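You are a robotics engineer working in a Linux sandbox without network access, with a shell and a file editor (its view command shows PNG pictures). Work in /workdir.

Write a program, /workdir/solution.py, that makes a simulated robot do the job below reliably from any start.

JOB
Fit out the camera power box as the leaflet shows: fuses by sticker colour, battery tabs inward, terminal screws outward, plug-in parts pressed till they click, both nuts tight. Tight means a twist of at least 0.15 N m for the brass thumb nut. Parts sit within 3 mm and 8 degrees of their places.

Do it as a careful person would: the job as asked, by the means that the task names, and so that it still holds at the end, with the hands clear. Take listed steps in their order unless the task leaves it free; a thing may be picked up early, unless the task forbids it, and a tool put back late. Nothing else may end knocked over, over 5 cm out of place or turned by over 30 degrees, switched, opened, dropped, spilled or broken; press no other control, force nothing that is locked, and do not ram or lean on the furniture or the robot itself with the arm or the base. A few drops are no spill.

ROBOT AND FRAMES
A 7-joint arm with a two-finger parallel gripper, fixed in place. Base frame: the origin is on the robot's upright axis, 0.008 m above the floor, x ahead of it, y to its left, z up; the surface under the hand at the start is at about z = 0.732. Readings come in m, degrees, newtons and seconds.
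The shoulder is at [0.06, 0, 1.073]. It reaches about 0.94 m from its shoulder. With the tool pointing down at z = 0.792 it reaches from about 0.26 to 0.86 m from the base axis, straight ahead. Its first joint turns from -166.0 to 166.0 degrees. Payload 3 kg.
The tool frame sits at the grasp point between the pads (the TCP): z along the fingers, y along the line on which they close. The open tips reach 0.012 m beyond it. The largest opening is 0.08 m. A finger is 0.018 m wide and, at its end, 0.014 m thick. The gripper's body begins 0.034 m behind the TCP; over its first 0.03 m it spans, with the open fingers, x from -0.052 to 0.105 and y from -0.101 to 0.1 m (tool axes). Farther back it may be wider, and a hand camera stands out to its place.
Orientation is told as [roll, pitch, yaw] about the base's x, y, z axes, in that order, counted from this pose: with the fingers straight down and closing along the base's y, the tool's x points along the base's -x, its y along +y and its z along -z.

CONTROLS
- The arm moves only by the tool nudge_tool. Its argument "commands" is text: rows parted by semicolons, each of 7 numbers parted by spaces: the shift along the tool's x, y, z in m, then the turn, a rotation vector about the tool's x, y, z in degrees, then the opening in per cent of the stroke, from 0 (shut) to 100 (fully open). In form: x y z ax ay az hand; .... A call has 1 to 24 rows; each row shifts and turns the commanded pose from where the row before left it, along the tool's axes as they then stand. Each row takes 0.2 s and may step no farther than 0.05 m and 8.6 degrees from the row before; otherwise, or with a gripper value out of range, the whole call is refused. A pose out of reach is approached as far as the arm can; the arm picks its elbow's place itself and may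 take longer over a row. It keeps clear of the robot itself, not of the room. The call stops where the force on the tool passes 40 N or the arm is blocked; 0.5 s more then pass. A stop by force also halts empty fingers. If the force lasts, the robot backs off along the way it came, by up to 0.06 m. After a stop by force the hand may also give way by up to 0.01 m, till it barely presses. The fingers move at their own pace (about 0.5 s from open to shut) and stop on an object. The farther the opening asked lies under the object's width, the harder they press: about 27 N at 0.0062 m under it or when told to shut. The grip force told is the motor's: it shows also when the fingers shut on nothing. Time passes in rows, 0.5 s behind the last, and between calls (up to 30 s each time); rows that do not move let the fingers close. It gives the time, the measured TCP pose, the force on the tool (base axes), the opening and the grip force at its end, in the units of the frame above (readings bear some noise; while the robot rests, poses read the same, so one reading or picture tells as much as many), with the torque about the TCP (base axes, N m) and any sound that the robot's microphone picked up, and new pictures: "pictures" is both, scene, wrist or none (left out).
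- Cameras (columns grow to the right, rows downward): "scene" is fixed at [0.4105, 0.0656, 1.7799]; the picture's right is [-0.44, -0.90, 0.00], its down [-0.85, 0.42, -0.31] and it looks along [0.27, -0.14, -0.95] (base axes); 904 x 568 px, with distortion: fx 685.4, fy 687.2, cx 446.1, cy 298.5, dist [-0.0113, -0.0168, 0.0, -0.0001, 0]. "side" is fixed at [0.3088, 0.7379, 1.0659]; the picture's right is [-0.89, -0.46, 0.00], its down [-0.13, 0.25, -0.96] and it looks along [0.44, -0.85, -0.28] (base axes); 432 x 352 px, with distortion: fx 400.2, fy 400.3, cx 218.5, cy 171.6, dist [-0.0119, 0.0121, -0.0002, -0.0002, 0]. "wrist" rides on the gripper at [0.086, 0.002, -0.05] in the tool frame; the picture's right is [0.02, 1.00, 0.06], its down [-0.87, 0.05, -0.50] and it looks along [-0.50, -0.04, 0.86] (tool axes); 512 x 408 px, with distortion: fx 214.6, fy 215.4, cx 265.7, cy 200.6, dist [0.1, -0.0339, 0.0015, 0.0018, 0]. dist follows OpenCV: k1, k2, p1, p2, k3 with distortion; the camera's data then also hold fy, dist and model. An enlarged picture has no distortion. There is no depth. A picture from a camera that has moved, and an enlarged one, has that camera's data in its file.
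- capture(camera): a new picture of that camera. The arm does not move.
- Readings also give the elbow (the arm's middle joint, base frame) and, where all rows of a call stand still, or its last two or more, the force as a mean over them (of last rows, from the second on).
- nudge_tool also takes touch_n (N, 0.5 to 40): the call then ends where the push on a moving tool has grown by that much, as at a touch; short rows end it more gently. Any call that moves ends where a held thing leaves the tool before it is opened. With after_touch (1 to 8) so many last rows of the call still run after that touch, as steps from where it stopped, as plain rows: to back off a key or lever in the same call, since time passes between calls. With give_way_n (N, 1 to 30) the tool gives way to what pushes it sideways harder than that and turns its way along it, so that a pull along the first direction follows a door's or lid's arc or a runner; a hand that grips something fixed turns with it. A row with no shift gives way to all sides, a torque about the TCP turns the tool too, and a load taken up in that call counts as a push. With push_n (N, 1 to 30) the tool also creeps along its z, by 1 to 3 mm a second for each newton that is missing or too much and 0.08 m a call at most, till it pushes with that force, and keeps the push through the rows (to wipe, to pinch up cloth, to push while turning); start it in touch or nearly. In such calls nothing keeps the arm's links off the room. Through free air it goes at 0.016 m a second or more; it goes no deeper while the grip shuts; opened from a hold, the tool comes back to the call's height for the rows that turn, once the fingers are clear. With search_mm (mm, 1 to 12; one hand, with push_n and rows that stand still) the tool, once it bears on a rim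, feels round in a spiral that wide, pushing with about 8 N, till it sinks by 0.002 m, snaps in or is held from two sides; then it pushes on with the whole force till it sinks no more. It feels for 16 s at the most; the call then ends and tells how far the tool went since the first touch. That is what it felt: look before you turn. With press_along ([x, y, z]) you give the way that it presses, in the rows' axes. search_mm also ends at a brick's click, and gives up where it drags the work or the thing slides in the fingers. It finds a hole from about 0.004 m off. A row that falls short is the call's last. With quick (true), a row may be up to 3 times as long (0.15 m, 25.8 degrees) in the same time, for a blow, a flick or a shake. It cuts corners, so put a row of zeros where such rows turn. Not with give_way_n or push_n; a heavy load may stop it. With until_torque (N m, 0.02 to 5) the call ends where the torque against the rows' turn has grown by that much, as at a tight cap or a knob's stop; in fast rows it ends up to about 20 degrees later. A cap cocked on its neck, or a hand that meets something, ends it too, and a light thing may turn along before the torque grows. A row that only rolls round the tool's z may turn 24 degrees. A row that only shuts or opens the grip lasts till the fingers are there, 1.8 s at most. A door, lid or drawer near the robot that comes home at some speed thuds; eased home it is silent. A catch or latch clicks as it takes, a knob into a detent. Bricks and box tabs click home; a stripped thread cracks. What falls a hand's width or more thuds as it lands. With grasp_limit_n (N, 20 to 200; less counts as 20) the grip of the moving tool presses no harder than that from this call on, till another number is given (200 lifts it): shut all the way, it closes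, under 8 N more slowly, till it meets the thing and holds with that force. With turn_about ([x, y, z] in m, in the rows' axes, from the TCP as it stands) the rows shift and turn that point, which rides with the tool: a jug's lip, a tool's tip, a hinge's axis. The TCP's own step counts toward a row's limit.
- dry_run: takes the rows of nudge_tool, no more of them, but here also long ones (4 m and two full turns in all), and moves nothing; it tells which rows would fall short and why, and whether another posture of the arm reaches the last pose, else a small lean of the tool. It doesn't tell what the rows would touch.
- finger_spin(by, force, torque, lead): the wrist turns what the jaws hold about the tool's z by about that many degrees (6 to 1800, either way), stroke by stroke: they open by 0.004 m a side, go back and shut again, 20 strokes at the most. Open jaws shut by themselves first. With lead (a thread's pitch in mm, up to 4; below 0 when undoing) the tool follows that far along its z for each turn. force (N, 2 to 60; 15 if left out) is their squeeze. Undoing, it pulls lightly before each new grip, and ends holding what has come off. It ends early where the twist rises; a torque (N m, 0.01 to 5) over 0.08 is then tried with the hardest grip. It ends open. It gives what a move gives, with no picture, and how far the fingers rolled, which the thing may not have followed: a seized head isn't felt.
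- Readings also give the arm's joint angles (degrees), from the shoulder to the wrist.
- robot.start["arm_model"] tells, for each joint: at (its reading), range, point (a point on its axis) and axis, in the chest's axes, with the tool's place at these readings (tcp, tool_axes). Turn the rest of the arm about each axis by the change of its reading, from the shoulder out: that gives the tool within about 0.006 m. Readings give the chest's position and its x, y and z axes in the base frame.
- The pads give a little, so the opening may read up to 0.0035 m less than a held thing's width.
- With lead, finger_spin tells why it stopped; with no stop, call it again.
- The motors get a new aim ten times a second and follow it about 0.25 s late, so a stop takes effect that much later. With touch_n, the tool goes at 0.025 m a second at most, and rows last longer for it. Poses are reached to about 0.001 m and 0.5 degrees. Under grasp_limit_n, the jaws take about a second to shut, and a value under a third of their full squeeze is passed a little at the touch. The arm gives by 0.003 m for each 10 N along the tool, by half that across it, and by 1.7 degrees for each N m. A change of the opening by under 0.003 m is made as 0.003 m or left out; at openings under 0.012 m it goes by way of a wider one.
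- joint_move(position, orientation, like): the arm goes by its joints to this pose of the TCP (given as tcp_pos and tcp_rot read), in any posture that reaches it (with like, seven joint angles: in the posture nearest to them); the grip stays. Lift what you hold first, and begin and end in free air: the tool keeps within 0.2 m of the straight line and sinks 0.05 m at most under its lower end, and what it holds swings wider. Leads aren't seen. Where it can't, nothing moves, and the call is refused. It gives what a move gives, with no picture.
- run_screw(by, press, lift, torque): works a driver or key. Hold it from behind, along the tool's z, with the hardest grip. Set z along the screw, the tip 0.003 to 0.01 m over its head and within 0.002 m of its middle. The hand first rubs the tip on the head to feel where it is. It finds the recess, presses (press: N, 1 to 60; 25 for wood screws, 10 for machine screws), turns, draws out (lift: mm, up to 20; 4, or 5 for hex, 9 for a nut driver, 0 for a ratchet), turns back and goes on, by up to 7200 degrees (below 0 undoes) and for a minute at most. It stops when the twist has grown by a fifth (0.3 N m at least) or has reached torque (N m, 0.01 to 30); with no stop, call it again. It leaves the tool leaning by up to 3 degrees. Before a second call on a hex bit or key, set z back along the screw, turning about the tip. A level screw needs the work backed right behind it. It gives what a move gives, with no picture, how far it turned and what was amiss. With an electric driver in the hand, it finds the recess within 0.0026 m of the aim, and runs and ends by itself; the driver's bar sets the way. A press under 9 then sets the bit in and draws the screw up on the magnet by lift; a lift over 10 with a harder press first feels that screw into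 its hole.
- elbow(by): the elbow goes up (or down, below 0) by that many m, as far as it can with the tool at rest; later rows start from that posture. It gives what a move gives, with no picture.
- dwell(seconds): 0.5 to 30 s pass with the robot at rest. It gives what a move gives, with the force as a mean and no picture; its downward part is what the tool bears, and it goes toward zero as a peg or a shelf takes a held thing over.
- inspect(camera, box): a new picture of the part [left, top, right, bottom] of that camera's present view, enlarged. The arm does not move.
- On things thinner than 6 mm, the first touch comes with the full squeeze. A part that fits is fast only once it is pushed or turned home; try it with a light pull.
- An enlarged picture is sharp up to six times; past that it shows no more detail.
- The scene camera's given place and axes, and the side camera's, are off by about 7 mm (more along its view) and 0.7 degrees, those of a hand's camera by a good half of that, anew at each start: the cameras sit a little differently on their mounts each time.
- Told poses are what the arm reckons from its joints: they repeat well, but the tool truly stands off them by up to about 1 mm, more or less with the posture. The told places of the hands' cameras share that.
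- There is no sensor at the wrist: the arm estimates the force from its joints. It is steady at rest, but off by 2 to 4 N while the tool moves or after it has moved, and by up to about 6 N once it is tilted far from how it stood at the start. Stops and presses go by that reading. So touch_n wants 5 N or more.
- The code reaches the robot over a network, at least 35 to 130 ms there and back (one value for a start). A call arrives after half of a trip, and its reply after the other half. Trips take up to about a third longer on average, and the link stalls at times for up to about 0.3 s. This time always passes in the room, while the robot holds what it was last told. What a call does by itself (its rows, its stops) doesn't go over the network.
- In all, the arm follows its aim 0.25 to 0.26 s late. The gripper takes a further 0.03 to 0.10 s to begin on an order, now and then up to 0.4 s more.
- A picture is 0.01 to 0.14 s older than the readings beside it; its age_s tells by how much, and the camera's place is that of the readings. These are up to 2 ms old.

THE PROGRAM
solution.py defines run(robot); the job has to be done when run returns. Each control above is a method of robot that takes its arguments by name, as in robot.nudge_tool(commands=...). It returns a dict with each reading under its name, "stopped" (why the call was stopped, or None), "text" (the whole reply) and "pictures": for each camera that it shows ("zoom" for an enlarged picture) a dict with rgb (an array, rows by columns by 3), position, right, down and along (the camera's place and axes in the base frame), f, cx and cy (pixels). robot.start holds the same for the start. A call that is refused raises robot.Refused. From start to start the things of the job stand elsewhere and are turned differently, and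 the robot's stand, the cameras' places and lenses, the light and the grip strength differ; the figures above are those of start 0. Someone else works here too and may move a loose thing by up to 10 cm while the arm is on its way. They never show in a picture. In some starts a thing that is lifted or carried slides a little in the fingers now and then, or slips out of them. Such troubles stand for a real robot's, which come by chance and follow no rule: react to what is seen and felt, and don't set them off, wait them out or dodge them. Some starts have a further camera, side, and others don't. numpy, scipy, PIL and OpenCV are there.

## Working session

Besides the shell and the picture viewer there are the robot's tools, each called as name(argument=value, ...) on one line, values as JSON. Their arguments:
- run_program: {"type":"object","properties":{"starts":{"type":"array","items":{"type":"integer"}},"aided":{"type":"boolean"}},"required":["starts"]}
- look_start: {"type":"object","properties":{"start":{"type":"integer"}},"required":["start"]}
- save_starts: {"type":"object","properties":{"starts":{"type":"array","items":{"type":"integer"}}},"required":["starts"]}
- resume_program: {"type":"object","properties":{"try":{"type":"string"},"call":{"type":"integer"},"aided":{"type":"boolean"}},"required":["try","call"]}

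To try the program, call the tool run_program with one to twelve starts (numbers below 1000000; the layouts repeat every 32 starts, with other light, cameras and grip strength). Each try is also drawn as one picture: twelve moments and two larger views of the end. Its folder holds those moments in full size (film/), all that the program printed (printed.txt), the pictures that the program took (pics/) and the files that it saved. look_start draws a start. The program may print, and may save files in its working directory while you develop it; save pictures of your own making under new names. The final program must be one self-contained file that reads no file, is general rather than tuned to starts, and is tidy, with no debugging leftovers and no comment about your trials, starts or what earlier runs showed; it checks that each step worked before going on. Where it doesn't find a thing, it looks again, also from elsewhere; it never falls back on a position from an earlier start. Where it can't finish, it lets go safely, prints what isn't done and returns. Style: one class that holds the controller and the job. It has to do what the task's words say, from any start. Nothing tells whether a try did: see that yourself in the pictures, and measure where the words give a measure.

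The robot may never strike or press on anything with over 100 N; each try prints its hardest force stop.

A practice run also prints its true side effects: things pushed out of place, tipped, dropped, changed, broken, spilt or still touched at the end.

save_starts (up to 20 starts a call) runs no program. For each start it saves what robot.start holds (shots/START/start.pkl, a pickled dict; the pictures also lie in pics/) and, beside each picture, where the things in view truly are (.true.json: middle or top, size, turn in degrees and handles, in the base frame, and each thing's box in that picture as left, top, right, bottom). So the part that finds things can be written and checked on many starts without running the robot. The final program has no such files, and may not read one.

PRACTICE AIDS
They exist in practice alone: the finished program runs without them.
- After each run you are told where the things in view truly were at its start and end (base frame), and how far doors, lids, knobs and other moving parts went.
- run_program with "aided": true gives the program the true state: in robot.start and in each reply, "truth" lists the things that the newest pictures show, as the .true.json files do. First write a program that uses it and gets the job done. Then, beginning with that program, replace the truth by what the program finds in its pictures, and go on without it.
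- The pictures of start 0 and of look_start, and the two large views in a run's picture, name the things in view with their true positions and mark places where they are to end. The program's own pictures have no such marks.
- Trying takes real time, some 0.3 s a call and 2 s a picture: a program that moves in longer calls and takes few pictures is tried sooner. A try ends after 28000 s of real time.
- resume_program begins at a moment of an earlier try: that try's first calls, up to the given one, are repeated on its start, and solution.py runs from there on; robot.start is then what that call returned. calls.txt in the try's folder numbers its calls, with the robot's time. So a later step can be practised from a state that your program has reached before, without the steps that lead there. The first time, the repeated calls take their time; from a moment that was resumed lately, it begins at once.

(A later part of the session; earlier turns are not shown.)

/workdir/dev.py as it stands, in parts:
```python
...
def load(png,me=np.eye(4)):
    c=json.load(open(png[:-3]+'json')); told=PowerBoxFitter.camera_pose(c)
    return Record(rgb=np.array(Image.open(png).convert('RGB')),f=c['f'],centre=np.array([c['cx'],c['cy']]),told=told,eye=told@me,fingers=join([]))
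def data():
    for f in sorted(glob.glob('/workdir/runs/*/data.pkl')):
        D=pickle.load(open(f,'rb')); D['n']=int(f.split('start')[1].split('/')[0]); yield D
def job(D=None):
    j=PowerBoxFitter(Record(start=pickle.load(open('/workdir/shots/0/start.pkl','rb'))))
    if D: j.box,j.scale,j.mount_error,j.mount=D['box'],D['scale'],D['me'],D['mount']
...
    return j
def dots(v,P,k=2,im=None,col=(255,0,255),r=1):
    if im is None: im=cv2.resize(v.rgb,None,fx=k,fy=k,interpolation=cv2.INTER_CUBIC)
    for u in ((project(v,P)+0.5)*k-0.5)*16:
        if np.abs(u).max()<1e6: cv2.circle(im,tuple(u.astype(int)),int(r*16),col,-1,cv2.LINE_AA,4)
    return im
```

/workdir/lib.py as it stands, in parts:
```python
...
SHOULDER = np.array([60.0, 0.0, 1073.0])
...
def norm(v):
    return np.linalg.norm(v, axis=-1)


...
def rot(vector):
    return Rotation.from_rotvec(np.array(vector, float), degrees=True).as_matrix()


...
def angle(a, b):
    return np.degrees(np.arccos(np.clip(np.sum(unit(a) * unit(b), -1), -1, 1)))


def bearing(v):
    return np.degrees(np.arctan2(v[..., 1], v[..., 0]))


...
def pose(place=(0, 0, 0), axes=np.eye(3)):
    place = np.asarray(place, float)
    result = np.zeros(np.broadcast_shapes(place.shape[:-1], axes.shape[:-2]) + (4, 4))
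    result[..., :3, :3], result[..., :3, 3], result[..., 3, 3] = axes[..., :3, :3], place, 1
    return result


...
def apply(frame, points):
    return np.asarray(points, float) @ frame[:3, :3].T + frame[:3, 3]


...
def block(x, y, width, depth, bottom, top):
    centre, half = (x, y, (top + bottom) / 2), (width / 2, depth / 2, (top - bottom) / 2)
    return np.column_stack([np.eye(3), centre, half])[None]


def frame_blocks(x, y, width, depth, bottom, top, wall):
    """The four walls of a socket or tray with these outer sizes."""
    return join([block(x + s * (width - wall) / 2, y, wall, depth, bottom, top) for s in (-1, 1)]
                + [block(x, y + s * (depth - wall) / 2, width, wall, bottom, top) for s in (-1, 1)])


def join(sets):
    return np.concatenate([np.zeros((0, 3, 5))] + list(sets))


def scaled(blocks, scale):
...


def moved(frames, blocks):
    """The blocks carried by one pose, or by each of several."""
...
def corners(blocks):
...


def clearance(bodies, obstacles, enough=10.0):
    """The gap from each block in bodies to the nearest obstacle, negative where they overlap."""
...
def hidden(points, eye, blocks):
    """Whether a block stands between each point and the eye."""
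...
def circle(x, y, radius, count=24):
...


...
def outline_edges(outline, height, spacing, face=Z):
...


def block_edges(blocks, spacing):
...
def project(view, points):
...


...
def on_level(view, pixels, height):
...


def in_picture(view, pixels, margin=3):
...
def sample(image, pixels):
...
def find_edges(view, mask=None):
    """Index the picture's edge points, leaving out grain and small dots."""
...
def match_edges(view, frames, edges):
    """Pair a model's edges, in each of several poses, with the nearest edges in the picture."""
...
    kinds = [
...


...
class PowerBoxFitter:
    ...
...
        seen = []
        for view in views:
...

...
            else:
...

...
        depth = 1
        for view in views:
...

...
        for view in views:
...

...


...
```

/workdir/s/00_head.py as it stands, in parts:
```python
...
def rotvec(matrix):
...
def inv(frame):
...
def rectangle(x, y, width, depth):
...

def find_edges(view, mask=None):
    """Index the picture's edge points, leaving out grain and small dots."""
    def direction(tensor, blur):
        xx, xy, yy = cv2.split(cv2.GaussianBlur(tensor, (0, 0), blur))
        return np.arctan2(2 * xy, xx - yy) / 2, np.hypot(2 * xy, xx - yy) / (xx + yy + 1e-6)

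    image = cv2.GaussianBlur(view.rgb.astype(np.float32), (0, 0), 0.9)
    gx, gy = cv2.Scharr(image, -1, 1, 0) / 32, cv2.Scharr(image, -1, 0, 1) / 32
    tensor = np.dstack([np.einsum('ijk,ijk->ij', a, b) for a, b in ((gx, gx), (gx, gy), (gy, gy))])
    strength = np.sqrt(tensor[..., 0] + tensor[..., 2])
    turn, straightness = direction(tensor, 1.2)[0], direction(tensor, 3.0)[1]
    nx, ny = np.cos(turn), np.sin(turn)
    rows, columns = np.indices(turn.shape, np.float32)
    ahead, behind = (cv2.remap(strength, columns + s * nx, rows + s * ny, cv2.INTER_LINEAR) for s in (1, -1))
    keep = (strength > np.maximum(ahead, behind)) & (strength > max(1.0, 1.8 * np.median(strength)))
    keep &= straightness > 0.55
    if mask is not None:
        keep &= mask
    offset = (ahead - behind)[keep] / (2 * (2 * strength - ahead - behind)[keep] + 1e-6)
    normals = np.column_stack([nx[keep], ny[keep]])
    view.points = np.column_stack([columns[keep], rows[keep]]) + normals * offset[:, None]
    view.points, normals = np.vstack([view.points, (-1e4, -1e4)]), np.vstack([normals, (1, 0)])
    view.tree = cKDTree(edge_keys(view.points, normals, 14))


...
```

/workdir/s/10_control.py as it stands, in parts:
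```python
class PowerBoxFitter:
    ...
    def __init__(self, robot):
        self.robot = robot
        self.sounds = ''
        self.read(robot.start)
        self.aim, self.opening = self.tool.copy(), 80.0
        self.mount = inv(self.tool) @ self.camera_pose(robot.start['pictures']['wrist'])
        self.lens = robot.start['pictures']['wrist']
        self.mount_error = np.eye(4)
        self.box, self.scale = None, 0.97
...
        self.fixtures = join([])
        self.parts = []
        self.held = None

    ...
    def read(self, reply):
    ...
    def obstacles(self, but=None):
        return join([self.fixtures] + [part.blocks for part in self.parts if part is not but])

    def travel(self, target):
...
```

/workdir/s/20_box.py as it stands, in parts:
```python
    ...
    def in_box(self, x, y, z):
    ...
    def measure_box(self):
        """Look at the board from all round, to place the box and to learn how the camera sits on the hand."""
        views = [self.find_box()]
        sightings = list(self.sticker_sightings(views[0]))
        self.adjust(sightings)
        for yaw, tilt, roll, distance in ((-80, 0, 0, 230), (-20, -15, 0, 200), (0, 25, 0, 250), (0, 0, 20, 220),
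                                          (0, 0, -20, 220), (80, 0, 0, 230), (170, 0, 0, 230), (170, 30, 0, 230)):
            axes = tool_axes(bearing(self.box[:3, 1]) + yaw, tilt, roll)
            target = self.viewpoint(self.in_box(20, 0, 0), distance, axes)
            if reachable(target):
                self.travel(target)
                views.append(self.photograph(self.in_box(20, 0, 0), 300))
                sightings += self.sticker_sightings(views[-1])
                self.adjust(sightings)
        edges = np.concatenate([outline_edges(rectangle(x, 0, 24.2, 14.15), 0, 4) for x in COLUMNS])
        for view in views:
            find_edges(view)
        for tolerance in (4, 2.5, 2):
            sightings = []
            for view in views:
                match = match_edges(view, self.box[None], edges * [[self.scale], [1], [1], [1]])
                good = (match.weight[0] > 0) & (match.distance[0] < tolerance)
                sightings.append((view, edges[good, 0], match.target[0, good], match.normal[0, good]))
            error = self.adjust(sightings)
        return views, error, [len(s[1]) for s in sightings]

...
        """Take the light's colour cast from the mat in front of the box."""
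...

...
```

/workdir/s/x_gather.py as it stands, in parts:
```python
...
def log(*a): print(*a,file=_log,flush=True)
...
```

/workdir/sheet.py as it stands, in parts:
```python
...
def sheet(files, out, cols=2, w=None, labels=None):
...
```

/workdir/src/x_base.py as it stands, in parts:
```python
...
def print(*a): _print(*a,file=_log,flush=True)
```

View /workdir/v/a.png

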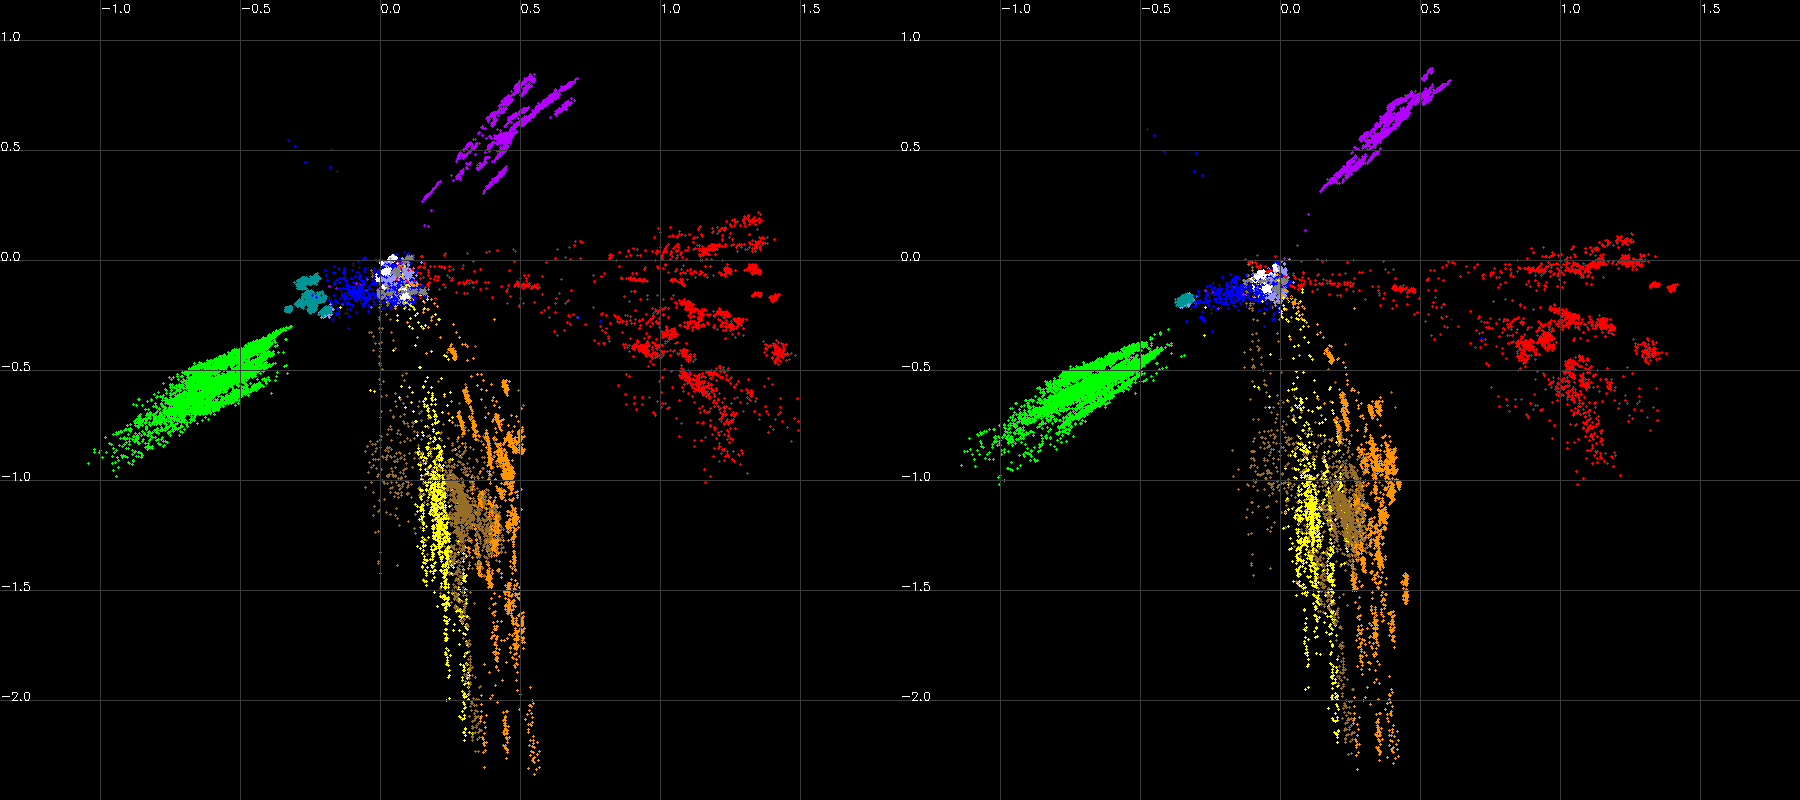

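```bash
cd /workdir
cat > s/05_kit.py <<'EOF'

def refine(views, frames, edges, tolerances, free=np.eye(6)):
    """Pull each pose onto the pictures' edges. The columns of free are the allowed shifts and turns."""
    damping = np.diag(np.repeat([0.02, 0.02 * np.mean(edges[:, 0] ** 2)], 3))
    for tolerance in tolerances:
        arms = edges[:, 0] @ frames[:, :3, :3].swapaxes(1, 2)
        matrix, pull = damping, 0
        for view in views:
            match = match_edges(view, frames, edges)
            slopes = np.concatenate([match.across, np.cross(arms, match.across)], -1)
            weighted = (slopes * (match.weight / (1 + (match.distance / tolerance) ** 2) ** 2)[..., None]).swapaxes(1, 2)
            matrix, pull = matrix + weighted @ slopes, pull + weighted @ match.error[..., None]
        step = np.linalg.solve(free.T @ matrix @ free, free.T @ pull)[..., 0] @ free.T
        frames = pose(frames[:, :3, 3] + step[:, :3], rot(np.degrees(step[:, 3:])) @ frames[:, :3, :3])
    return frames


def edge_support(views, frames, edges, covers=None):
    """The share of a model's edges that the pictures bear out; covers lists the blocks that may hide them."""
    found, expected = 0, 2.0
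    for view in views:
        match = match_edges(view, frames, edges)
        for weight, frame, blocks in zip(match.weight, frames, covers or ()):
            weight[hidden(apply(frame, edges[:, 0]), view.eye[:3, 3], join([blocks, view.fingers]))] = 0
        found = found + np.sum(match.weight * np.exp(-(match.distance / 3.5) ** 2), 1)
        expected = expected + match.weight.sum(1)
    return found / expected


def best_distinct(frames, scores, count):
    chosen = []
    for frame in frames[np.argsort(-scores)]:
        if all(norm(frame[:3, 3] - other[:3, 3]) > 1 or np.abs(frame[:3, :3].T @ other[:3, :3]).max(0).min() < 0.99
               for other in chosen):
            chosen.append(frame)
            if len(chosen) == count:
                break
    return np.array(chosen)


# ------------------------------------------------------------------------------ the kit

COLUMNS = (np.arange(6) - 2.5) * 34.0
TABLE, MAT, FLOOR, RIM, HOLDER_TOP, STUD_TOP = -23.8, -13.8, -10.4, 14.3, -5.3, 61.5
STUDS = ((51.0, 95.1), (173.0, 95.1))
HOLDER_ROWS = {'fuse': (23.3, 10.6, 23.8), 'terminal': (-56.2, 21.5, 15.6)}

# Sockets as x, y, outer width, outer depth and the height of the rim.
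SOCKETS = {
    'supply': [(-48.0, 95.0, 107.0, 57.0, -2.3)],
    'battery': [(112.0, 95.1, 104.0, 50.2, 2.0)],
    'relay': [(152.0, -1.6, 32.8, 32.8, 7.7)],
    'fuse': [(x, 21.55, 10.0, 23.5, 9.6) for x in COLUMNS],
    'terminal': [(x, -22.5, 19.0, 12.9, 8.7) for x in COLUMNS],
}

FLIPS = rot([(0, 0, 0), (0, 0, 180), (180, 0, 0), (0, 180, 0)])
CUBE_TURNS = Rotation.create_group('O').as_matrix()


def spins(count):
    return rot(np.arange(count)[:, None] * Z * 360 / count)


def part_kind(name, colour, scale, blocks, alike, turns=FLIPS, marks=(), edges=None, details=()):
    """A part, upright about the middle of its first block.

    turns leave that block as it is, alike leave the whole part as it is, and marks (colour, point,
    normal) tell the turns apart.
    """
    blocks = join(blocks)
    spacing = blocks[0, :, 4].max() / 3.5
    core = block_edges(blocks[:1], 1.7 * spacing) if edges is None else edges
    edges = np.concatenate([block_edges(blocks, 0.7 * spacing) if edges is None else edges, *details])
    half = blocks[0, :, 4] * (0.5 if name == 'nut' else 0.75)
    spots = np.array([(corner * np.where(axis, blocks[0, :, 4], half), corner * axis)
                      for corner in CORNERS for axis in np.eye(3)])
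    sizes = np.array([[scale], [1], [1], [1]])
    return Record(name=name, shape=name.split()[-1], colour=colour, blocks=scaled(blocks, scale), alike=pose(axes=alike),
                  turns=pose(axes=turns), core=core * sizes, edges=edges * sizes, spots=spots * sizes[:2],
                  marks=[(mark[0], np.array([mark[1:]], float) * sizes[:2]) for mark in marks],
                  half=blocks[0, :, 4] * scale, large=blocks[0, 0, 4] > 30)


def kit(scale):
    fuse = [block(0, 0, 18.0, 4.6, -6.1, 6.1), block(0, 0, 19.0, 5.4, 4.6, 6.2),
            block(-4.5, 0, 5.0, 0.7, -12.6, -6.1), block(4.5, 0, 5.0, 0.7, -12.6, -6.1)]
    holes = [outline_edges(circle(x, 0, 3.9, 8), 4 * s, 9, s * Z) for x in (-61, 61) for s in (-1, 1)]
    nut_rims = [outline_edges(circle(0, 0, 12), 5 * s, 9, s * Z) for s in (-1, 1)]
    nut_details = [outline_edges(circle(0, 0, radius, 12), z, 9, np.sign(z) * Z)
                   for radius, z in ((3.3, 5), (3.3, -11), (7, -11))]
    kinds = [
        part_kind('supply', 'grey', scale, [block(0, 0, 100, 50.5, -15, 15)], spins(2),
                  marks=[('ink', (x, y, 15), Z) for x in (-39, 0, 39) for y in (-13, 0, 13)]),
        part_kind('battery', 'black', scale, [block(0, 0, 97, 43, -26, 26)], spins(1),
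                  marks=[(colour, (s * x, -15, 26), Z) for colour, s in (('red', -1), ('blue', 1)) for x in (34.5, 44.5)]),
        part_kind('strap', 'grey', scale, [block(0, 0, 144, 19.5, -4, 4)], FLIPS, details=holes),
        part_kind('nut', 'amber', scale, [block(0, 0, 23.4, 23.4, -5, 5), block(0, 0, 11, 11, -11, -5)], spins(24),
                  turns=FLIPS[::2], edges=np.concatenate(nut_rims), details=nut_details),
        part_kind('relay', 'amber', scale, [block(0, 0, 26, 26, -14, 14)], spins(4), turns=CUBE_TURNS,
                  marks=[('ink', turn @ (7.6, 0, 14), Z) for turn in spins(4)]),
        part_kind('terminal', 'green', scale, [block(0, 0, 15, 15, -7.4, 7.4), block(0, 0, 14, 8, -15.4, -7.4)],
                  spins(1), turns=CUBE_TURNS, marks=[('not green', (x, -7.5, 0), -Y) for x in (-3.6, 3.6)]),
    ] + [part_kind(f'{name} fuse', colour, scale, fuse, spins(2))
         for name, colour in (('orange', 'amber'), ('red', 'red'), ('purple', 'purple'))]
    return {kind.name: kind for kind in kinds}


def fixture_blocks(holders):
    """Table, mat, box and holders, with room left for the leaflet, the bin and the wall behind them."""
    blocks = [block(0, 0, 3000, 2000, TABLE - 60, TABLE), block(40.5, 41.5, 835, 327, TABLE - 20, MAT),
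              block(37.5, 43, 320, 199, TABLE, FLOOR), frame_blocks(37.5, 43, 320, 199, TABLE, RIM, 3.5),
              block(36.9, -2.5, 289.5, 92, TABLE, 0)]
    blocks += [frame_blocks(x, y, width, depth, FLOOR, top, 2)
               for sockets in SOCKETS.values() for x, y, width, depth, top in sockets]
    blocks += [frame_blocks(x, y, *HOLDER_ROWS[shape][1:], MAT, HOLDER_TOP, 2.6)
               for shape, places in holders.items() for x, y in places]
    blocks += [join([block(x, y, 10, 10, FLOOR, 40.4), block(x, y, 6, 6, 40.4, STUD_TOP)]) for x, y in STUDS]
    blocks += [block(x, 7, 9, 46, MAT, MAT + 8) for x in (286, 376)]
    blocks += [moved(pose((30, 210, TABLE), rot(X * 60)), block(0, 160, 560, 320, -10, 0)),
               block(668, 205, 400, 410, TABLE, 90), block(0, 450, 3000, 100, TABLE, 800)]
    return join(blocks)

EOF
cat > s/30_parts.py <<'EOF'
    # -------------------------------------------------------------------------- seeing the parts

    def colour_mask(self, view, colour):
        if not hasattr(view, 'masks'):
            logs = np.log(cv2.GaussianBlur(view.rgb.astype(np.float32), (0, 0), 1) + 8) - self.cast
            red, blue, light = logs[..., 0] - logs[..., 1], logs[..., 2] - logs[..., 1], logs.mean(-1)
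            around = cv2.morphologyEx(light, cv2.MORPH_CLOSE, np.ones((17, 17), np.uint8))
            is_red = (red > 0.35 + 0.4 * np.abs(blue)) & (blue < 0.4 * red)
            is_green = (red + blue < -0.58) & (red < -0.3) & (blue < -0.18)
            view.masks = {
                'red': is_red, 'green': is_green, 'not green': ~is_green,
                'amber': (blue < -0.3) & (red > -0.1) & ~is_red,
                'purple': (blue > 0.25) & (red > 0.08) & (blue > 0.6 * red),
                'blue': (blue > 0.2) & (red < 0),
                'grey': (np.abs(red) < 0.2) & (np.abs(blue) < 0.25),
                'black': light < np.percentile(light[::4, ::4], 70) - 0.3,
                'ink': light < around - 0.25,
            }
        return view.masks[colour]

    def spots_seen(self, views, frame, spots, colour, covers):
        """For each spot that faces a camera, whether it has this colour."""
        seen = []
        for view in views:
            points, eye = apply(frame, spots[:, 0]), view.eye[:3, 3]
            pixels = project(view, points)
            shown = (angle(spots[:, 1] @ frame[:3, :3].T, eye - points) < 77) & in_picture(view, pixels)
            shown &= ~hidden(points, eye, join([covers, view.fingers]))
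            seen += list(sample(self.colour_mask(view, colour), pixels[shown]))
        return np.array(seen, float)

    def rate(self, views, kind, frames, around):
        """How well each pose of the part agrees with the pictures in edges, colour and marks."""
        covers = [join([around, moved(frame, kind.blocks * (1, 1, 1, 1, 0.7 if kind.shape == 'nut' else 1))])
                  for frame in frames]
        scores = edge_support(views, frames, kind.edges, covers)
        for i, frame in enumerate(frames):
            if scores[i] > 0.25:
                spots = kind.spots
                if kind.colour == 'grey' or kind.shape == 'nut':
                    spots = spots[spots[:, 1] @ frame[2, :3] > 0.55]
                coloured = self.spots_seen(views, frame, spots, kind.colour, covers[i])
                scores[i] *= (1 + coloured.sum()) / (1 + len(coloured))
                marks = np.concatenate([[0.5]] + [self.spots_seen(views, frame, spot, colour, covers[i])
                                                  for colour, spot in kind.marks])
                scores[i] *= 0.75 + 0.5 * marks.mean()
            else:
                scores[i] = 0
        return scores

    def guesses_by_colour(self, views, kind, point):
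        """Poses of all attitudes where the part's colour lies thickest in every view."""
        steps = np.arange(-24, 25, 2.0)
        heights = np.arange(self.in_box(0, 0, TABLE)[2] + 2, point[2] + 35, 2)
        grid = np.stack(np.meshgrid(point[0] + steps, point[1] + steps, heights), -1).reshape(-1, 3)
        depth = 1
        for view in views:
            mask = cv2.morphologyEx(self.colour_mask(view, kind.colour).astype(np.uint8), cv2.MORPH_OPEN, np.ones((3, 3)))
            cv2.fillPoly(mask, [c for c in cv2.findContours(mask, cv2.RETR_LIST, cv2.CHAIN_APPROX_SIMPLE)[0]
                                if cv2.contourArea(c) < 2500], 1)
            depth = depth * sample(cv2.distanceTransform(np.pad(mask[1:-1, 1:-1], 1), cv2.DIST_L2, 3), project(view, grid))
        places, least = [], max(4, 0.3 * depth.max())
        while len(places) < 4 and depth.max() > least:
            places.append(grid[depth.argmax()])
            depth[norm(grid - places[-1]) < 9] = 0
        faces = rot([(0, 0, 0)] if len(kind.turns) == 24 else [(0, 0, 0), (90, 0, 0), (0, 90, 0)])
        leans = rot([(0, 0, 0), (35, 0, 0), (-35, 0, 0), (0, 35, 0), (0, -35, 0)])
        yaws = spins(20)[:5 if len(kind.turns) == 24 else 10]
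        axes = (yaws[:, None, None] @ leans[:, None] @ faces).reshape(-1, 3, 3)
        return pose(np.reshape(places, (-1, 1, 3)), axes).reshape(-1, 4, 4)

    def guesses_by_lines(self, views, kind, levels):
        """Poses in which a straight line in a picture is a long top edge of the part."""
        guesses = []
        for view in views:
            lines = [cv2.createLineSegmentDetector().detect(channel)[0] for channel in cv2.split(view.rgb)[:2]]
            lines = np.concatenate([np.zeros((0, 1, 4))] + [found for found in lines if found is not None])
            for level in levels:
                ends = on_level(view, lines.reshape(-1, 2, 2), self.in_box(0, 0, level)[2] + 2 * kind.half[2])
                share = norm(ends[:, 1] - ends[:, 0]) / (2 * kind.half[0])
                for start, end in ends[(share > 0.45) & (share < 1.15)]:
                    frame = pose((start + end) / 2, rot(Z * bearing(end - start)))
                    spare = kind.half[0] - norm(end - start) / 2
                    guesses += [frame @ pose((x, side * kind.half[1], -kind.half[2]))
                                for side in (-1, 1) for x in ((-spare, spare) if spare > 4 else (0,))]
        return np.reshape(guesses, (-1, 4, 4))

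    def locate(self, views, kind, guesses, slack=1.5):
        """The part's best pose and its score; the part has to rest on something without sinking into it."""
        if not len(guesses):
            return None, 0
        frames = refine(views, guesses, kind.core, (30, 20, 12))
        frames = frames[np.argsort(-edge_support(views, frames, kind.core))[:80]]
        frames = refine(views, frames, kind.core, (10, 6, 4))
        frames = best_distinct(frames, edge_support(views, frames, kind.core), 4 if len(kind.turns) > 4 else 10)
        frames = refine(views, (frames[:, None] @ kind.turns).reshape(-1, 4, 4), kind.edges, (7, 4, 3))
        around = self.obstacles()
        gaps = clearance(moved(frames, kind.blocks), around).min(1)
        sunk = 4 if kind.shape in ('nut', 'strap') else 0
        frames = frames[(gaps < slack) & (gaps > -slack - sunk)]
        if not len(frames):
            return None, 0
        around = around[clearance(around, moved(frames, kind.blocks[:1])[:, 0], 60.0) < 60]
        scores = self.rate(views, kind, frames, around)
        return frames[scores.argmax()], scores.max()

EOF
python - <<'EOF'
s=open('s/20_box.py').read()
s=s.replace("        return views, error, [len(s[1]) for s in sightings]\n","""        return views, error, [len(s[1]) for s in sightings]

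    def balance_colours(self, view):
        \"\"\"Take the light's colour cast from the mat in front of the box.\"\"\"
        pixels = project(view, self.in_box(np.linspace(-100, 170, 60), np.array([[-75], [-85], [-95]]), MAT))
        mat = np.log(np.median(sample(view.rgb, pixels), (0, 1)) + 8)
        self.cast = (mat - mat[1] - (-0.29, 0, -0.08)).astype(np.float32)

    def place_fixtures(self):
        self.fixtures = moved(self.box, scaled(fixture_blocks(self.holders), self.scale))
""")
open('s/20_box.py','w').write(s)
s=open('s/10_control.py').read()
s=s.replace("        self.fixtures = join([])\n","""        self.cast = np.zeros(3, np.float32)
        self.holders = {shape: [(-160 - 36.9 * i, row[0]) for i in range(6)] for shape, row in HOLDER_ROWS.items()}
        self.fixtures = join([])
""")
open('s/10_control.py','w').write(s)
s=open('dev.py').read()
s=s.replace("    return j\n","    if D: j.balance_colours(D['cal'][0]); j.place_fixtures(); j.kinds=kit(j.scale)\n    return j\n")
open('dev.py','w').write(s)
EOF
cat > f5.py <<'EOF'
from dev import *
NAME={'terminal block':'terminal','stand-by battery':'battery','battery strap':'strap','supply module':'supply'}
out=[];t0=time.time()
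for D in data():
    j=job(D)
    for l in D['looks']:
        k=j.kinds.get(NAME.get(l['name'],l['name']))
        if k is None: continue
        t=time.time(); vs=l['views']
        for v in vs: find_edges(v)
        g=j.guesses_by_lines(vs,k,(TABLE,MAT+3,RIM-10)) if k.large else j.guesses_by_colour(vs,k,l['P']+(4,-3,2))
        T,sc=j.locate(vs,k,g)
        e=np.full(3,99.)
        if T is not None:
            c=corners(k.blocks); e=apply(T,(c.max(0)+c.min(0))/2)-l['P']
        for v in vs: del v.tree; v.__dict__.pop('masks',0)
        out.append(dict(n=D['n'],k=k,T=T,sc=sc,e=e,views=vs,t=time.time()-t,truth=l['truth'],scale=D['scale'],box=D['box'],ng=len(g)))
pickle.dump(out,open('fits.pkl','wb'))
for sh in ('supply','battery','strap','nut','relay','terminal','fuse'):
    o=[x for x in out if x['k'].shape==sh]; sc=np.array([x['sc'] for x in o]); e=np.array([x['e'] for x in o])
    print(sh,len(o),'score',np.percentile(sc,[0,10,50,100]),'med',np.median(e,0),'t %.2f'%np.mean([x['t'] for x in o]),[(x['n'],round(float(x['sc']),2),x['e'].round(1)) for x in o if norm(x['e'])>1.6 and sh!='nut'])
EOF
python f5.py
```

```text
supply 12 score [0.   0.   0.82 0.96] med [0.11 0.21 0.99] t 0.27 [(1, 0.85, array([-0.6, -0.9,  1.5])), (11, 0.61, array([ 0.3, -1.9,  3. ])), (12, 0.0, array([99., 99., 99.])), (4, 0.0, array([99., 99., 99.])), (7, 0.0, array([99., 99., 99.])), (8, 0.79, array([-36.7,  83.7,   0.1]))]
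battery 12 score [0.   0.   0.57 0.85] med [0.66 2.04 0.89] t 0.29 [(0, 0.0, array([99., 99., 99.])), (11, 0.71, array([ 0.6, -1.7, -0.6])), (12, 0.2, array([-79.3,  32.2,  18.1])), (13, 0.0, array([99., 99., 99.])), (6, 0.0, array([99., 99., 99.])), (7, 0.66, array([-0.4,  2.7,  0.8])), (9, 0.0, array([99., 99., 99.]))]
strap 12 score [0.69 0.71 0.8  0.83] med [ 0.12  0.16 -0.29] t 0.24 [(12, 0.82, array([ 0.1, -0.4, -1.7])), (4, 0.69, array([ 1.2,  0.3, -2.3]))]
nut 20 score [0.5  0.62 0.7  0.79] med [-1.37  0.67 -1.71] t 0.35 []
relay 12 score [0. 0. 0. 0.] med [99. 99. 99.] t 0.22 [(0, 0.0, array([99., 99., 99.])), (1, 0.0, array([99., 99., 99.])), (11, 0.0, array([99., 99., 99.])), (12, 0.0, array([99., 99., 99.])), (13, 0.0, array([99., 99., 99.])), (3, 0.0, array([99., 99., 99.])), (4, 0.0, array([99., 99., 99.])), (5, 0.0, array([ 1.4, -0.2,  6.4])), (6, 0.0, array([99., 99., 99.])), (7, 0.0, array([99., 99., 99.])), (8, 0.0, array([99., 99., 99.])), (9, 0.0, array([99., 99., 99.]))]
terminal 72 score [0.   0.   0.59 0.78] med [-0.19  0.21  0.81] t 0.43 [(0, 0.0, array([99., 99., 99.])), (0, 0.0, array([99., 99., 99.])), (0, 0.0, array([99., 99., 99.])), (0, 0.0, array([99., 99., 99.])), (1, 0.55, array([-0.9, -1.1,  1.8])), (1, 0.61, array([ 0. , -0.9,  1.9])), (1, 0.63, array([-0.7, -0.3,  2. ])), (11, 0.32, array([0.1, 1.4, 2.9])), (11, 0.38, array([-1.4,  5.2, -0.5])), (11, 0.0, array([99., 99., 99.])), (11, 0.0, array([99., 99., 99.])), (11, 0.0, array([99., 99., 99.])), (12, 0.54, array([-0.3,  1.4,  1.1])), (12, 0.0, array([99., 99., 99.])), (13, 0.27, array([ 0.7, -6.6,  4.4])), (13, 0.46, array([ 2. , -5.2,  0.9])), (3, 0.0, array([99., 99., 99.])), (4, 0.35, array([1. , 5. , 1.1])), (4, 0.0, array([-4.8,  3.9, -0.3])), (4, 0.39, array([ 2.2, -3.1,  6.4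])), (4, 0.35, array([1.5, 1.8, 5. ])), (4, 0.31, array([ 1.5, -5.2, -0.2])), (4, 0.34, array([ 1.9, -1.7,  4.1])), (6, 0.29, array([0.8, 1.9, 0.2])), (6, 0.0, array([99., 99., 99.])), (6, 0.38, array([ 4.4, -0.2,  0.1])), (7, 0.42, array([-1.7,  0.6,  2. ])), (7, 0.56, array([-3.6, -0.6,  4.6])), (7, 0.47, array([-1.3,  0.3,  1.3])), (8, 0.74, array([-0.9,  0.9,  1.6])), (9, 0.3, array([ 2.2, -2.7,  4.6]))]
fuse 72 score [0.   0.   0.61 0.77] med [-0.22  0.28  1.18] t 0.33 [(0, 0.0, array([ 5.6, -3. , -1.2])), (0, 0.0, array([99., 99., 99.])), (1, 0.58, array([-0.2, -0.9,  1.4])), (1, 0.67, array([-0.5, -0.8,  2.6])), (1, 0.68, array([ 0.1, -0.2,  1.9])), (1, 0.65, array([-0.4, -0.8,  2.9])), (1, 0.2, array([ 1.3, -1.8,  1.2])), (11, 0.5, array([ 1.2, -1.3, -0.6])), (11, 0.0, array([99., 99., 99.])), (11, 0.0, array([99., 99., 99.])), (11, 0.14, array([-4.1,  0.9,  7.8])), (11, 0.0, array([99., 99., 99.])), (11, 0.05, array([-4.7,  2. ,  0.5])), (12, 0.26, array([ 0.3, -1. ,  2.7])), (12, 0.0, array([99., 99., 99.])), (12, 0.0, array([99., 99., 99.])), (13, 0.47, array([-0.7, -1.2,  0.9])), (13, 0.65, array([ 0.4, -0.6,  1.8])), (3, 0.32, array([-1.1, -0.8,  3.3])), (3, 0.31, array([-3.9,  0.5,  1.5])), (3, 0.6, array([-0.9, -0.4,  2.8])), (3, 0.61, array([-0.6,  0.7,  1.5])), (4, 0.25, array([-0.5, -0. ,  4.4])), (4, 0.0, array([99., 99., 99.])), (4, 0.24, array([-0.2, -2.9,  4.8])), (4, 0.18, array([-0.5, -2.3, -3.4])), (4, 0.0, array([99., 99., 99.])), (5, 0.51, array([-0.4, -0.7,  1.4])), (6, 0.61, array([-1.2,  0.9,  1.5])), (7, 0.54, array([-0.4,  0.2,  3.1])), (7, 0.65, array([-0.2,  0.6,  2. ])), (7, 0.31, array([-3. ,  0.4,  8.3])), (8, 0.69, array([-1.1,  1.1,  1.1])), (8, 0.6, array([-0.8,  0.9,  1.5])), (8, 0.73, array([28.2,  3.4, -8.1])), (8, 0.65, array([-1.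 ,  0.6,  1.4])), (8, 0.42, array([-0.5,  1. ,  2.3])), (9, 0.51, array([-1.5,  1.4, -0.5])), (9, 0.45, array([-0.6,  0.2,  7.4])), (9, 0.25, array([-2.2, -2.5,  0.1]))]
```

```bash
cd /workdir && cat > f6.py <<'EOF'
from dev import *
F=pickle.load(open('fits.pkl','rb'))
def over(v,k,T,edges=None):
    find_edges(v); E=k.edges if edges is None else edges
    im=cv2.resize(v.rgb,None,fx=2,fy=2,interpolation=cv2.INTER_CUBIC)
    p=np.rint(v.points[:-1]*2+.5).astype(int).clip(0,(1023,815)); im[p[:,1],p[:,0]]=255
    if T is None: return im[208:608,312:712]
    m=match_edges(v,T[None],E); im=dots(v,apply(T,E[m.weight[0]>0,0]),im=im,r=1.5)
    c=(project(v,T[:3,3])*2).astype(int).clip(200,(824,616)); return im[c[1]-200:c[1]+200,c[0]-200:c[0]+200]
if __name__=='__main__':
    ims=[];L=[]
    for sh,n,i in (('relay',0,0),('terminal',0,0),('terminal',4,0),('terminal',11,1),('terminal',1,1),('fuse',4,0)):
        x=[x for x in F if x['k'].shape==sh and x['n']==n][i]
        for v in x['views']: ims.append(over(v,x['k'],x['T'])); L.append('%d %.2f'%(n,x['sc']))
    sheet(ims,'v/a.png',4,None,L)
EOF
python f6.py; for s in 4 11 5; do cat runs/013_start$s/pics/05*zoom.json | grep -o '"age_s": [0-9.]*' | tr '\n' ' '; echo; done
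```

```text
"age_s": 0.035 "age_s": 0.055 "age_s": 0.025 "age_s": 0.052 
"age_s": 0.047 "age_s": 0.027 "age_s": 0.033 "age_s": 0.02 "age_s": 0.026 
"age_s": 0.043 "age_s": 0.027 "age_s": 0.021 "age_s": 0.032 
```

View /workdir/v/a.png

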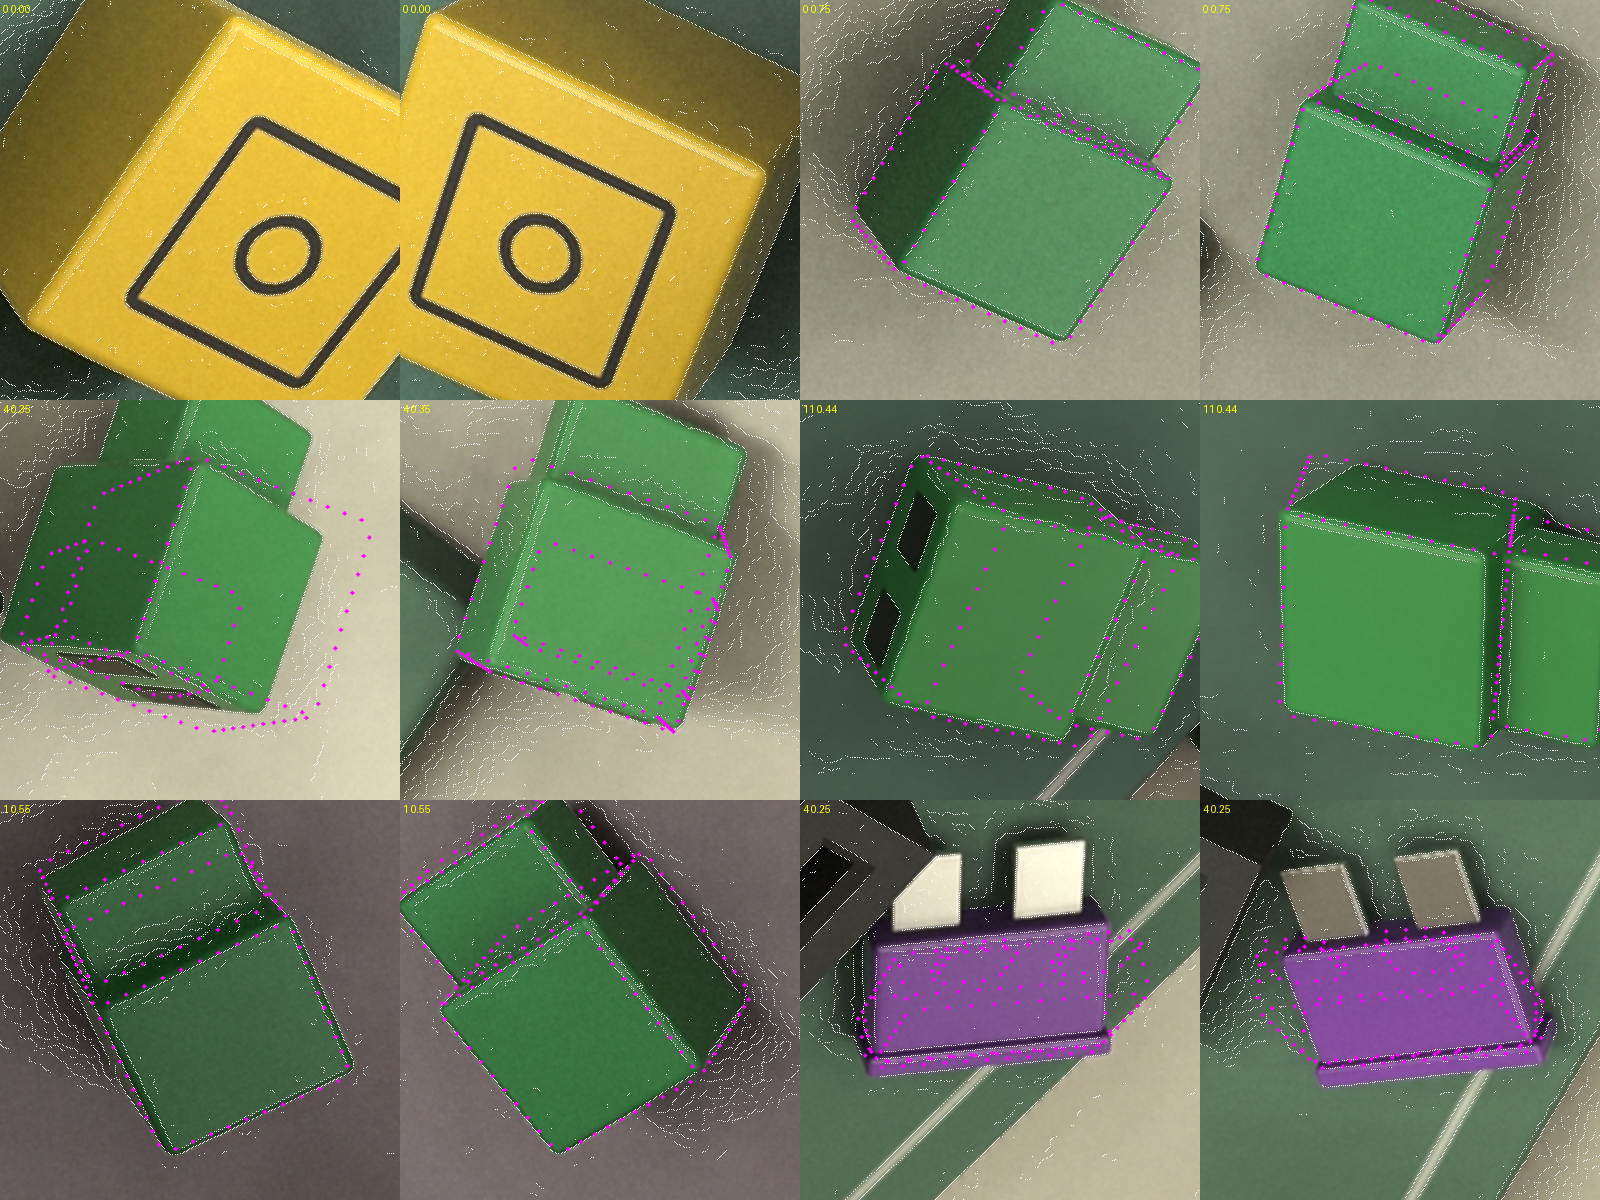

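```bash
cd /workdir && python - <<'EOF'
s=open('s/00_head.py').read()
s=s.replace("""    keep = (strength > np.maximum(ahead, behind)) & (strength > max(1.0, 1.8 * np.median(strength)))
    keep &= straightness > 0.55
    if mask is not None:
        keep &= mask
""","""    shading = cv2.morphologyEx(cv2.blur(strength, (3, 3)), cv2.MORPH_OPEN, np.ones((9, 9), np.uint8))
    keep = (strength > np.maximum(ahead, behind)) & (straightness > 0.55)
    keep &= strength > np.minimum(1.6 * shading, 8) + max(0.6, np.median(strength))
""").replace("def find_edges(view, mask=None):","def find_edges(view):").replace("leaving out grain and small dots","leaving out grain, soft shadows and small dots")
open('s/00_head.py','w').write(s)
EOF
cat > f7.py <<'EOF'
from dev import *
E=np.concatenate([outline_edges(rectangle(x,0,24.26,14.21),0,4) for x in COLUMNS]+[outline_edges(rectangle(36.89,-2.55,289.56,91.93),-0.39,10)]+[outline_edges(rectangle(*s[:4]),s[4],5) for s in SOCKETS['terminal']]+[outline_edges(rectangle(112,95.5,104.37,50.49),1.62,8)])
for D in data():
    S=[]
    for v in D['cal']:
        find_edges(v); m=match_edges(v,D['box'][None],E*[[D['scale']],[1],[1],[1]]); g=(m.weight[0]>0)&(m.distance[0]<2.5); S.append((v,E[g,0],m.target[0,g],m.normal[0,g]))
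    def err(p,q):
        B=pose(p[:3],rot(Z*p[3])); me=pose(p[5:8],rot(p[8:11])); out=[]
        for v,P,t,n in S:
            l=apply(inv(v.told@me)@B,P*p[4]/100); u=l[:,:2]/l[:,2:]
            u=u*(1+q[4]/100*(u**2).sum(1,keepdims=True))*(1+q[0]/100)*(1,1+q[1]/100)+q[2:4]/100
            out.append(((u*v.f+v.centre-t)*n).sum(1))
        return np.concatenate(out)
    p0=np.r_[D['box'][:3,3],bearing(D['box'][:3,0]),D['scale']*100,D['me'][:3,3],rotvec(D['me'])]; r=[]
    for k in (0,1,5):
        f=lambda p: err(p,np.r_[p[11:],np.zeros(5-k)]); p=least_squares(f,np.r_[p0,np.zeros(k)],loss='soft_l1',f_scale=.5).x; r.append(np.median(abs(f(p))))
        if k==1: p1=p
    print(D['n'],np.array(r)*100,'f',p1[11:],'all',p[11:],'tz %.1f %.1f'%(p0[7],p[7]),'scale %.2f %.2f'%(p0[4],p[4]),'mat',(np.array(D['touch'])-12-p[2])/p[4]*100)
EOF
python f7.py
```

```text
0 [17.88 17.6  17.82] f [-0.41] all [-0.18  0.18 -0.1   0.2  -0.05] tz 6.4 6.3 scale 96.38 96.52 mat [-13.71 -23.55]
1 [16.06 15.11 14.91] f [-0.41] all [-0.44  0.1   0.02 -0.03 -0.11] tz 3.7 4.7 scale 94.79 94.72 mat [-14.14 -23.96]
11 [24.38 24.5  22.06] f [-0.11] all [-0.26  0.36 -0.45 -0.57  0.09] tz 3.9 5.3 scale 98.49 98.20 mat [-13.5  -23.68]
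12 [21.92 22.19 22.6 ] f [-0.23] all [ 0.21  0.06 -0.05  0.66 -0.15] tz 1.0 0.6 scale 99.49 99.32 mat [-13.75 -23.82]
13 [17.7  17.04 17.29] f [-0.36] all [-0.37  0.19 -0.34 -0.23 -0.07] tz 3.2 4.0 scale 97.28 97.19 mat [-14.52 -24.4 ]
3 [17.51 17.44 17.27] f [-0.33] all [-0.44  0.3  -0.3  -0.29 -0.17] tz 8.5 8.7 scale 95.40 95.68 mat [-14.14 -24.07]
4 [24.22 23.93 23.24] f [-0.36] all [-0.4   0.25 -0.2  -0.28 -0.06] tz -2.5 -0.9 scale 98.46 98.03 mat [-13.92 -24.12]
5 [16.06 16.12 15.12] f [-0.52] all [-0.41  0.22 -0.08 -0.04 -0.02] tz -2.6 -2.5 scale 99.12 99.39 mat [-13.82 -23.58]
6 [19.82 20.   19.37] f [-0.14] all [ 0.07  0.15 -0.01  0.32 -0.19] tz 0.4 0.4 scale 97.55 97.40 mat [-13.85 -23.81]
7 [17.54 17.17 17.56] f [-0.45] all [-0.47  0.14 -0.09 -0.15  0.09] tz -10.5 -9.6 scale 99.20 99.25 mat [-13.56 -23.43]
8 [26.42 25.79 26.2 ] f [-0.34] all [-0.33  0.06 -0.04 -0.06  0.08] tz -4.6 -4.9 scale 100.59 101.03 mat [-13.38 -23.48]
9 [17.74 17.86 17.6 ] f [-0.04] all [ 0.05  0.06 -0.28 -0.06 -0.1 ] tz 6.0 7.0 scale 95.75 95.22 mat [-14.3  -24.49]
```

```bash
cd /workdir && cat > f8.py <<'EOF'
from dev import *
E=np.concatenate([outline_edges(rectangle(x,0,24.26,14.21),0,4) for x in COLUMNS]+[outline_edges(rectangle(36.89,-2.55,289.56,91.93),-0.39,10)]+[outline_edges(rectangle(*s[:4]),s[4],5) for s in SOCKETS['terminal']]+[outline_edges(rectangle(112,95.5,104.37,50.49),1.62,8)])
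for D in data():
    j=job(D); r=[]
    for v in D['cal']:
        find_edges(v); T=refine([v],D['box'][None],E*[[D['scale']],[1],[1],[1]],(3,2,2),np.eye(6)[:,[0,1,5]])[0]; d=inv(D['box'])@T; r.append(np.r_[d[:2,3],rotvec(d)[2]])
    o=[]
    for l in D['looks']:
        if l['name']!='terminal block' or abs(l['truth']['tilt']-90)>1: continue
        k=j.kinds['terminal']; R=rot(Z*l['truth']['yaw'])@rot(X*90); T=pose(l['P']+R@Z*3.9,R); z=apply(inv(j.box),l['P'])[2]/j.scale
        T[2,3]=j.in_box(0,0,(MAT if z>-11 else TABLE)+7.5)[2]; Ts=[]
        for v in l['views']:
            find_edges(v); Ts.append(refine([v],T[None],k.edges,(12,12,8,6,4,3),np.eye(6)[:,[0,1,5]])[0])
        Rr=rot(Z*bearing(l['P']-SHOULDER)); o.append(np.r_[((Ts[1]-Ts[0])[:3,3]@Rr)[:2],(((Ts[1]+Ts[0])/2-T)[:3,3]@Rr)[:2],T[2,3]-l['P'][2]])
    print(D['n'],'cal std',np.std(r,0),'| pair diff (rad,tan), abs err',np.median(o,0),'std',np.std(o,0)[:2])
EOF
python f8.py
```

```text
0 cal std [0.08 0.16 0.02] | pair diff (rad,tan), abs err [ 0.38  0.86 -0.25 -0.12 -0.21] std [0.13 0.11]
1 cal std [0.08 0.12 0.04] | pair diff (rad,tan), abs err [-0.17 -0.93 -0.09  0.17  0.4 ] std [0.21 0.17]
11 cal std [0.13 0.1  0.06] | pair diff (rad,tan), abs err [ 0.47  1.39  0.39 -0.65  0.23] std [0.22 0.13]
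12 cal std [0.14 0.11 0.05] | pair diff (rad,tan), abs err [ 0.32  0.82 -0.33  0.21  0.44] std [0.28 0.12]
13 cal std [0.12 0.06 0.04] | pair diff (rad,tan), abs err [ 0.01  0.25 -0.65 -0.62  1.08] std [0.15 0.21]
3 cal std [0.09 0.11 0.06] | pair diff (rad,tan), abs err [ 0.5  -0.03  0.14  0.23  0.28] std [0.12 0.16]
4 cal std [0.11 0.08 0.06] | pair diff (rad,tan), abs err [0.8  1.47 0.27 0.05 0.6 ] std [0.1  0.19]
5 cal std [0.06 0.08 0.04] | pair diff (rad,tan), abs err [-0.04  0.15 -0.33  0.32  0.93] std [0.18 0.15]
6 cal std [0.1  0.12 0.05] | pair diff (rad,tan), abs err [-0.01  0.4  -0.18  0.2   0.67] std [0.61 1.04]
7 cal std [0.1  0.11 0.02] | pair diff (rad,tan), abs err [ 0.25  0.   -0.06  0.4   0.46] std [0.37 0.16]
8 cal std [0.14 0.19 0.05] | pair diff (rad,tan), abs err [ 0.13 -0.69 -0.15  0.74 -0.12] std [0.23 0.46]
9 cal std [0.07 0.16 0.04] | pair diff (rad,tan), abs err [ 0.5   0.03 -0.32  0.48  0.51] std [0.14 0.27]
```

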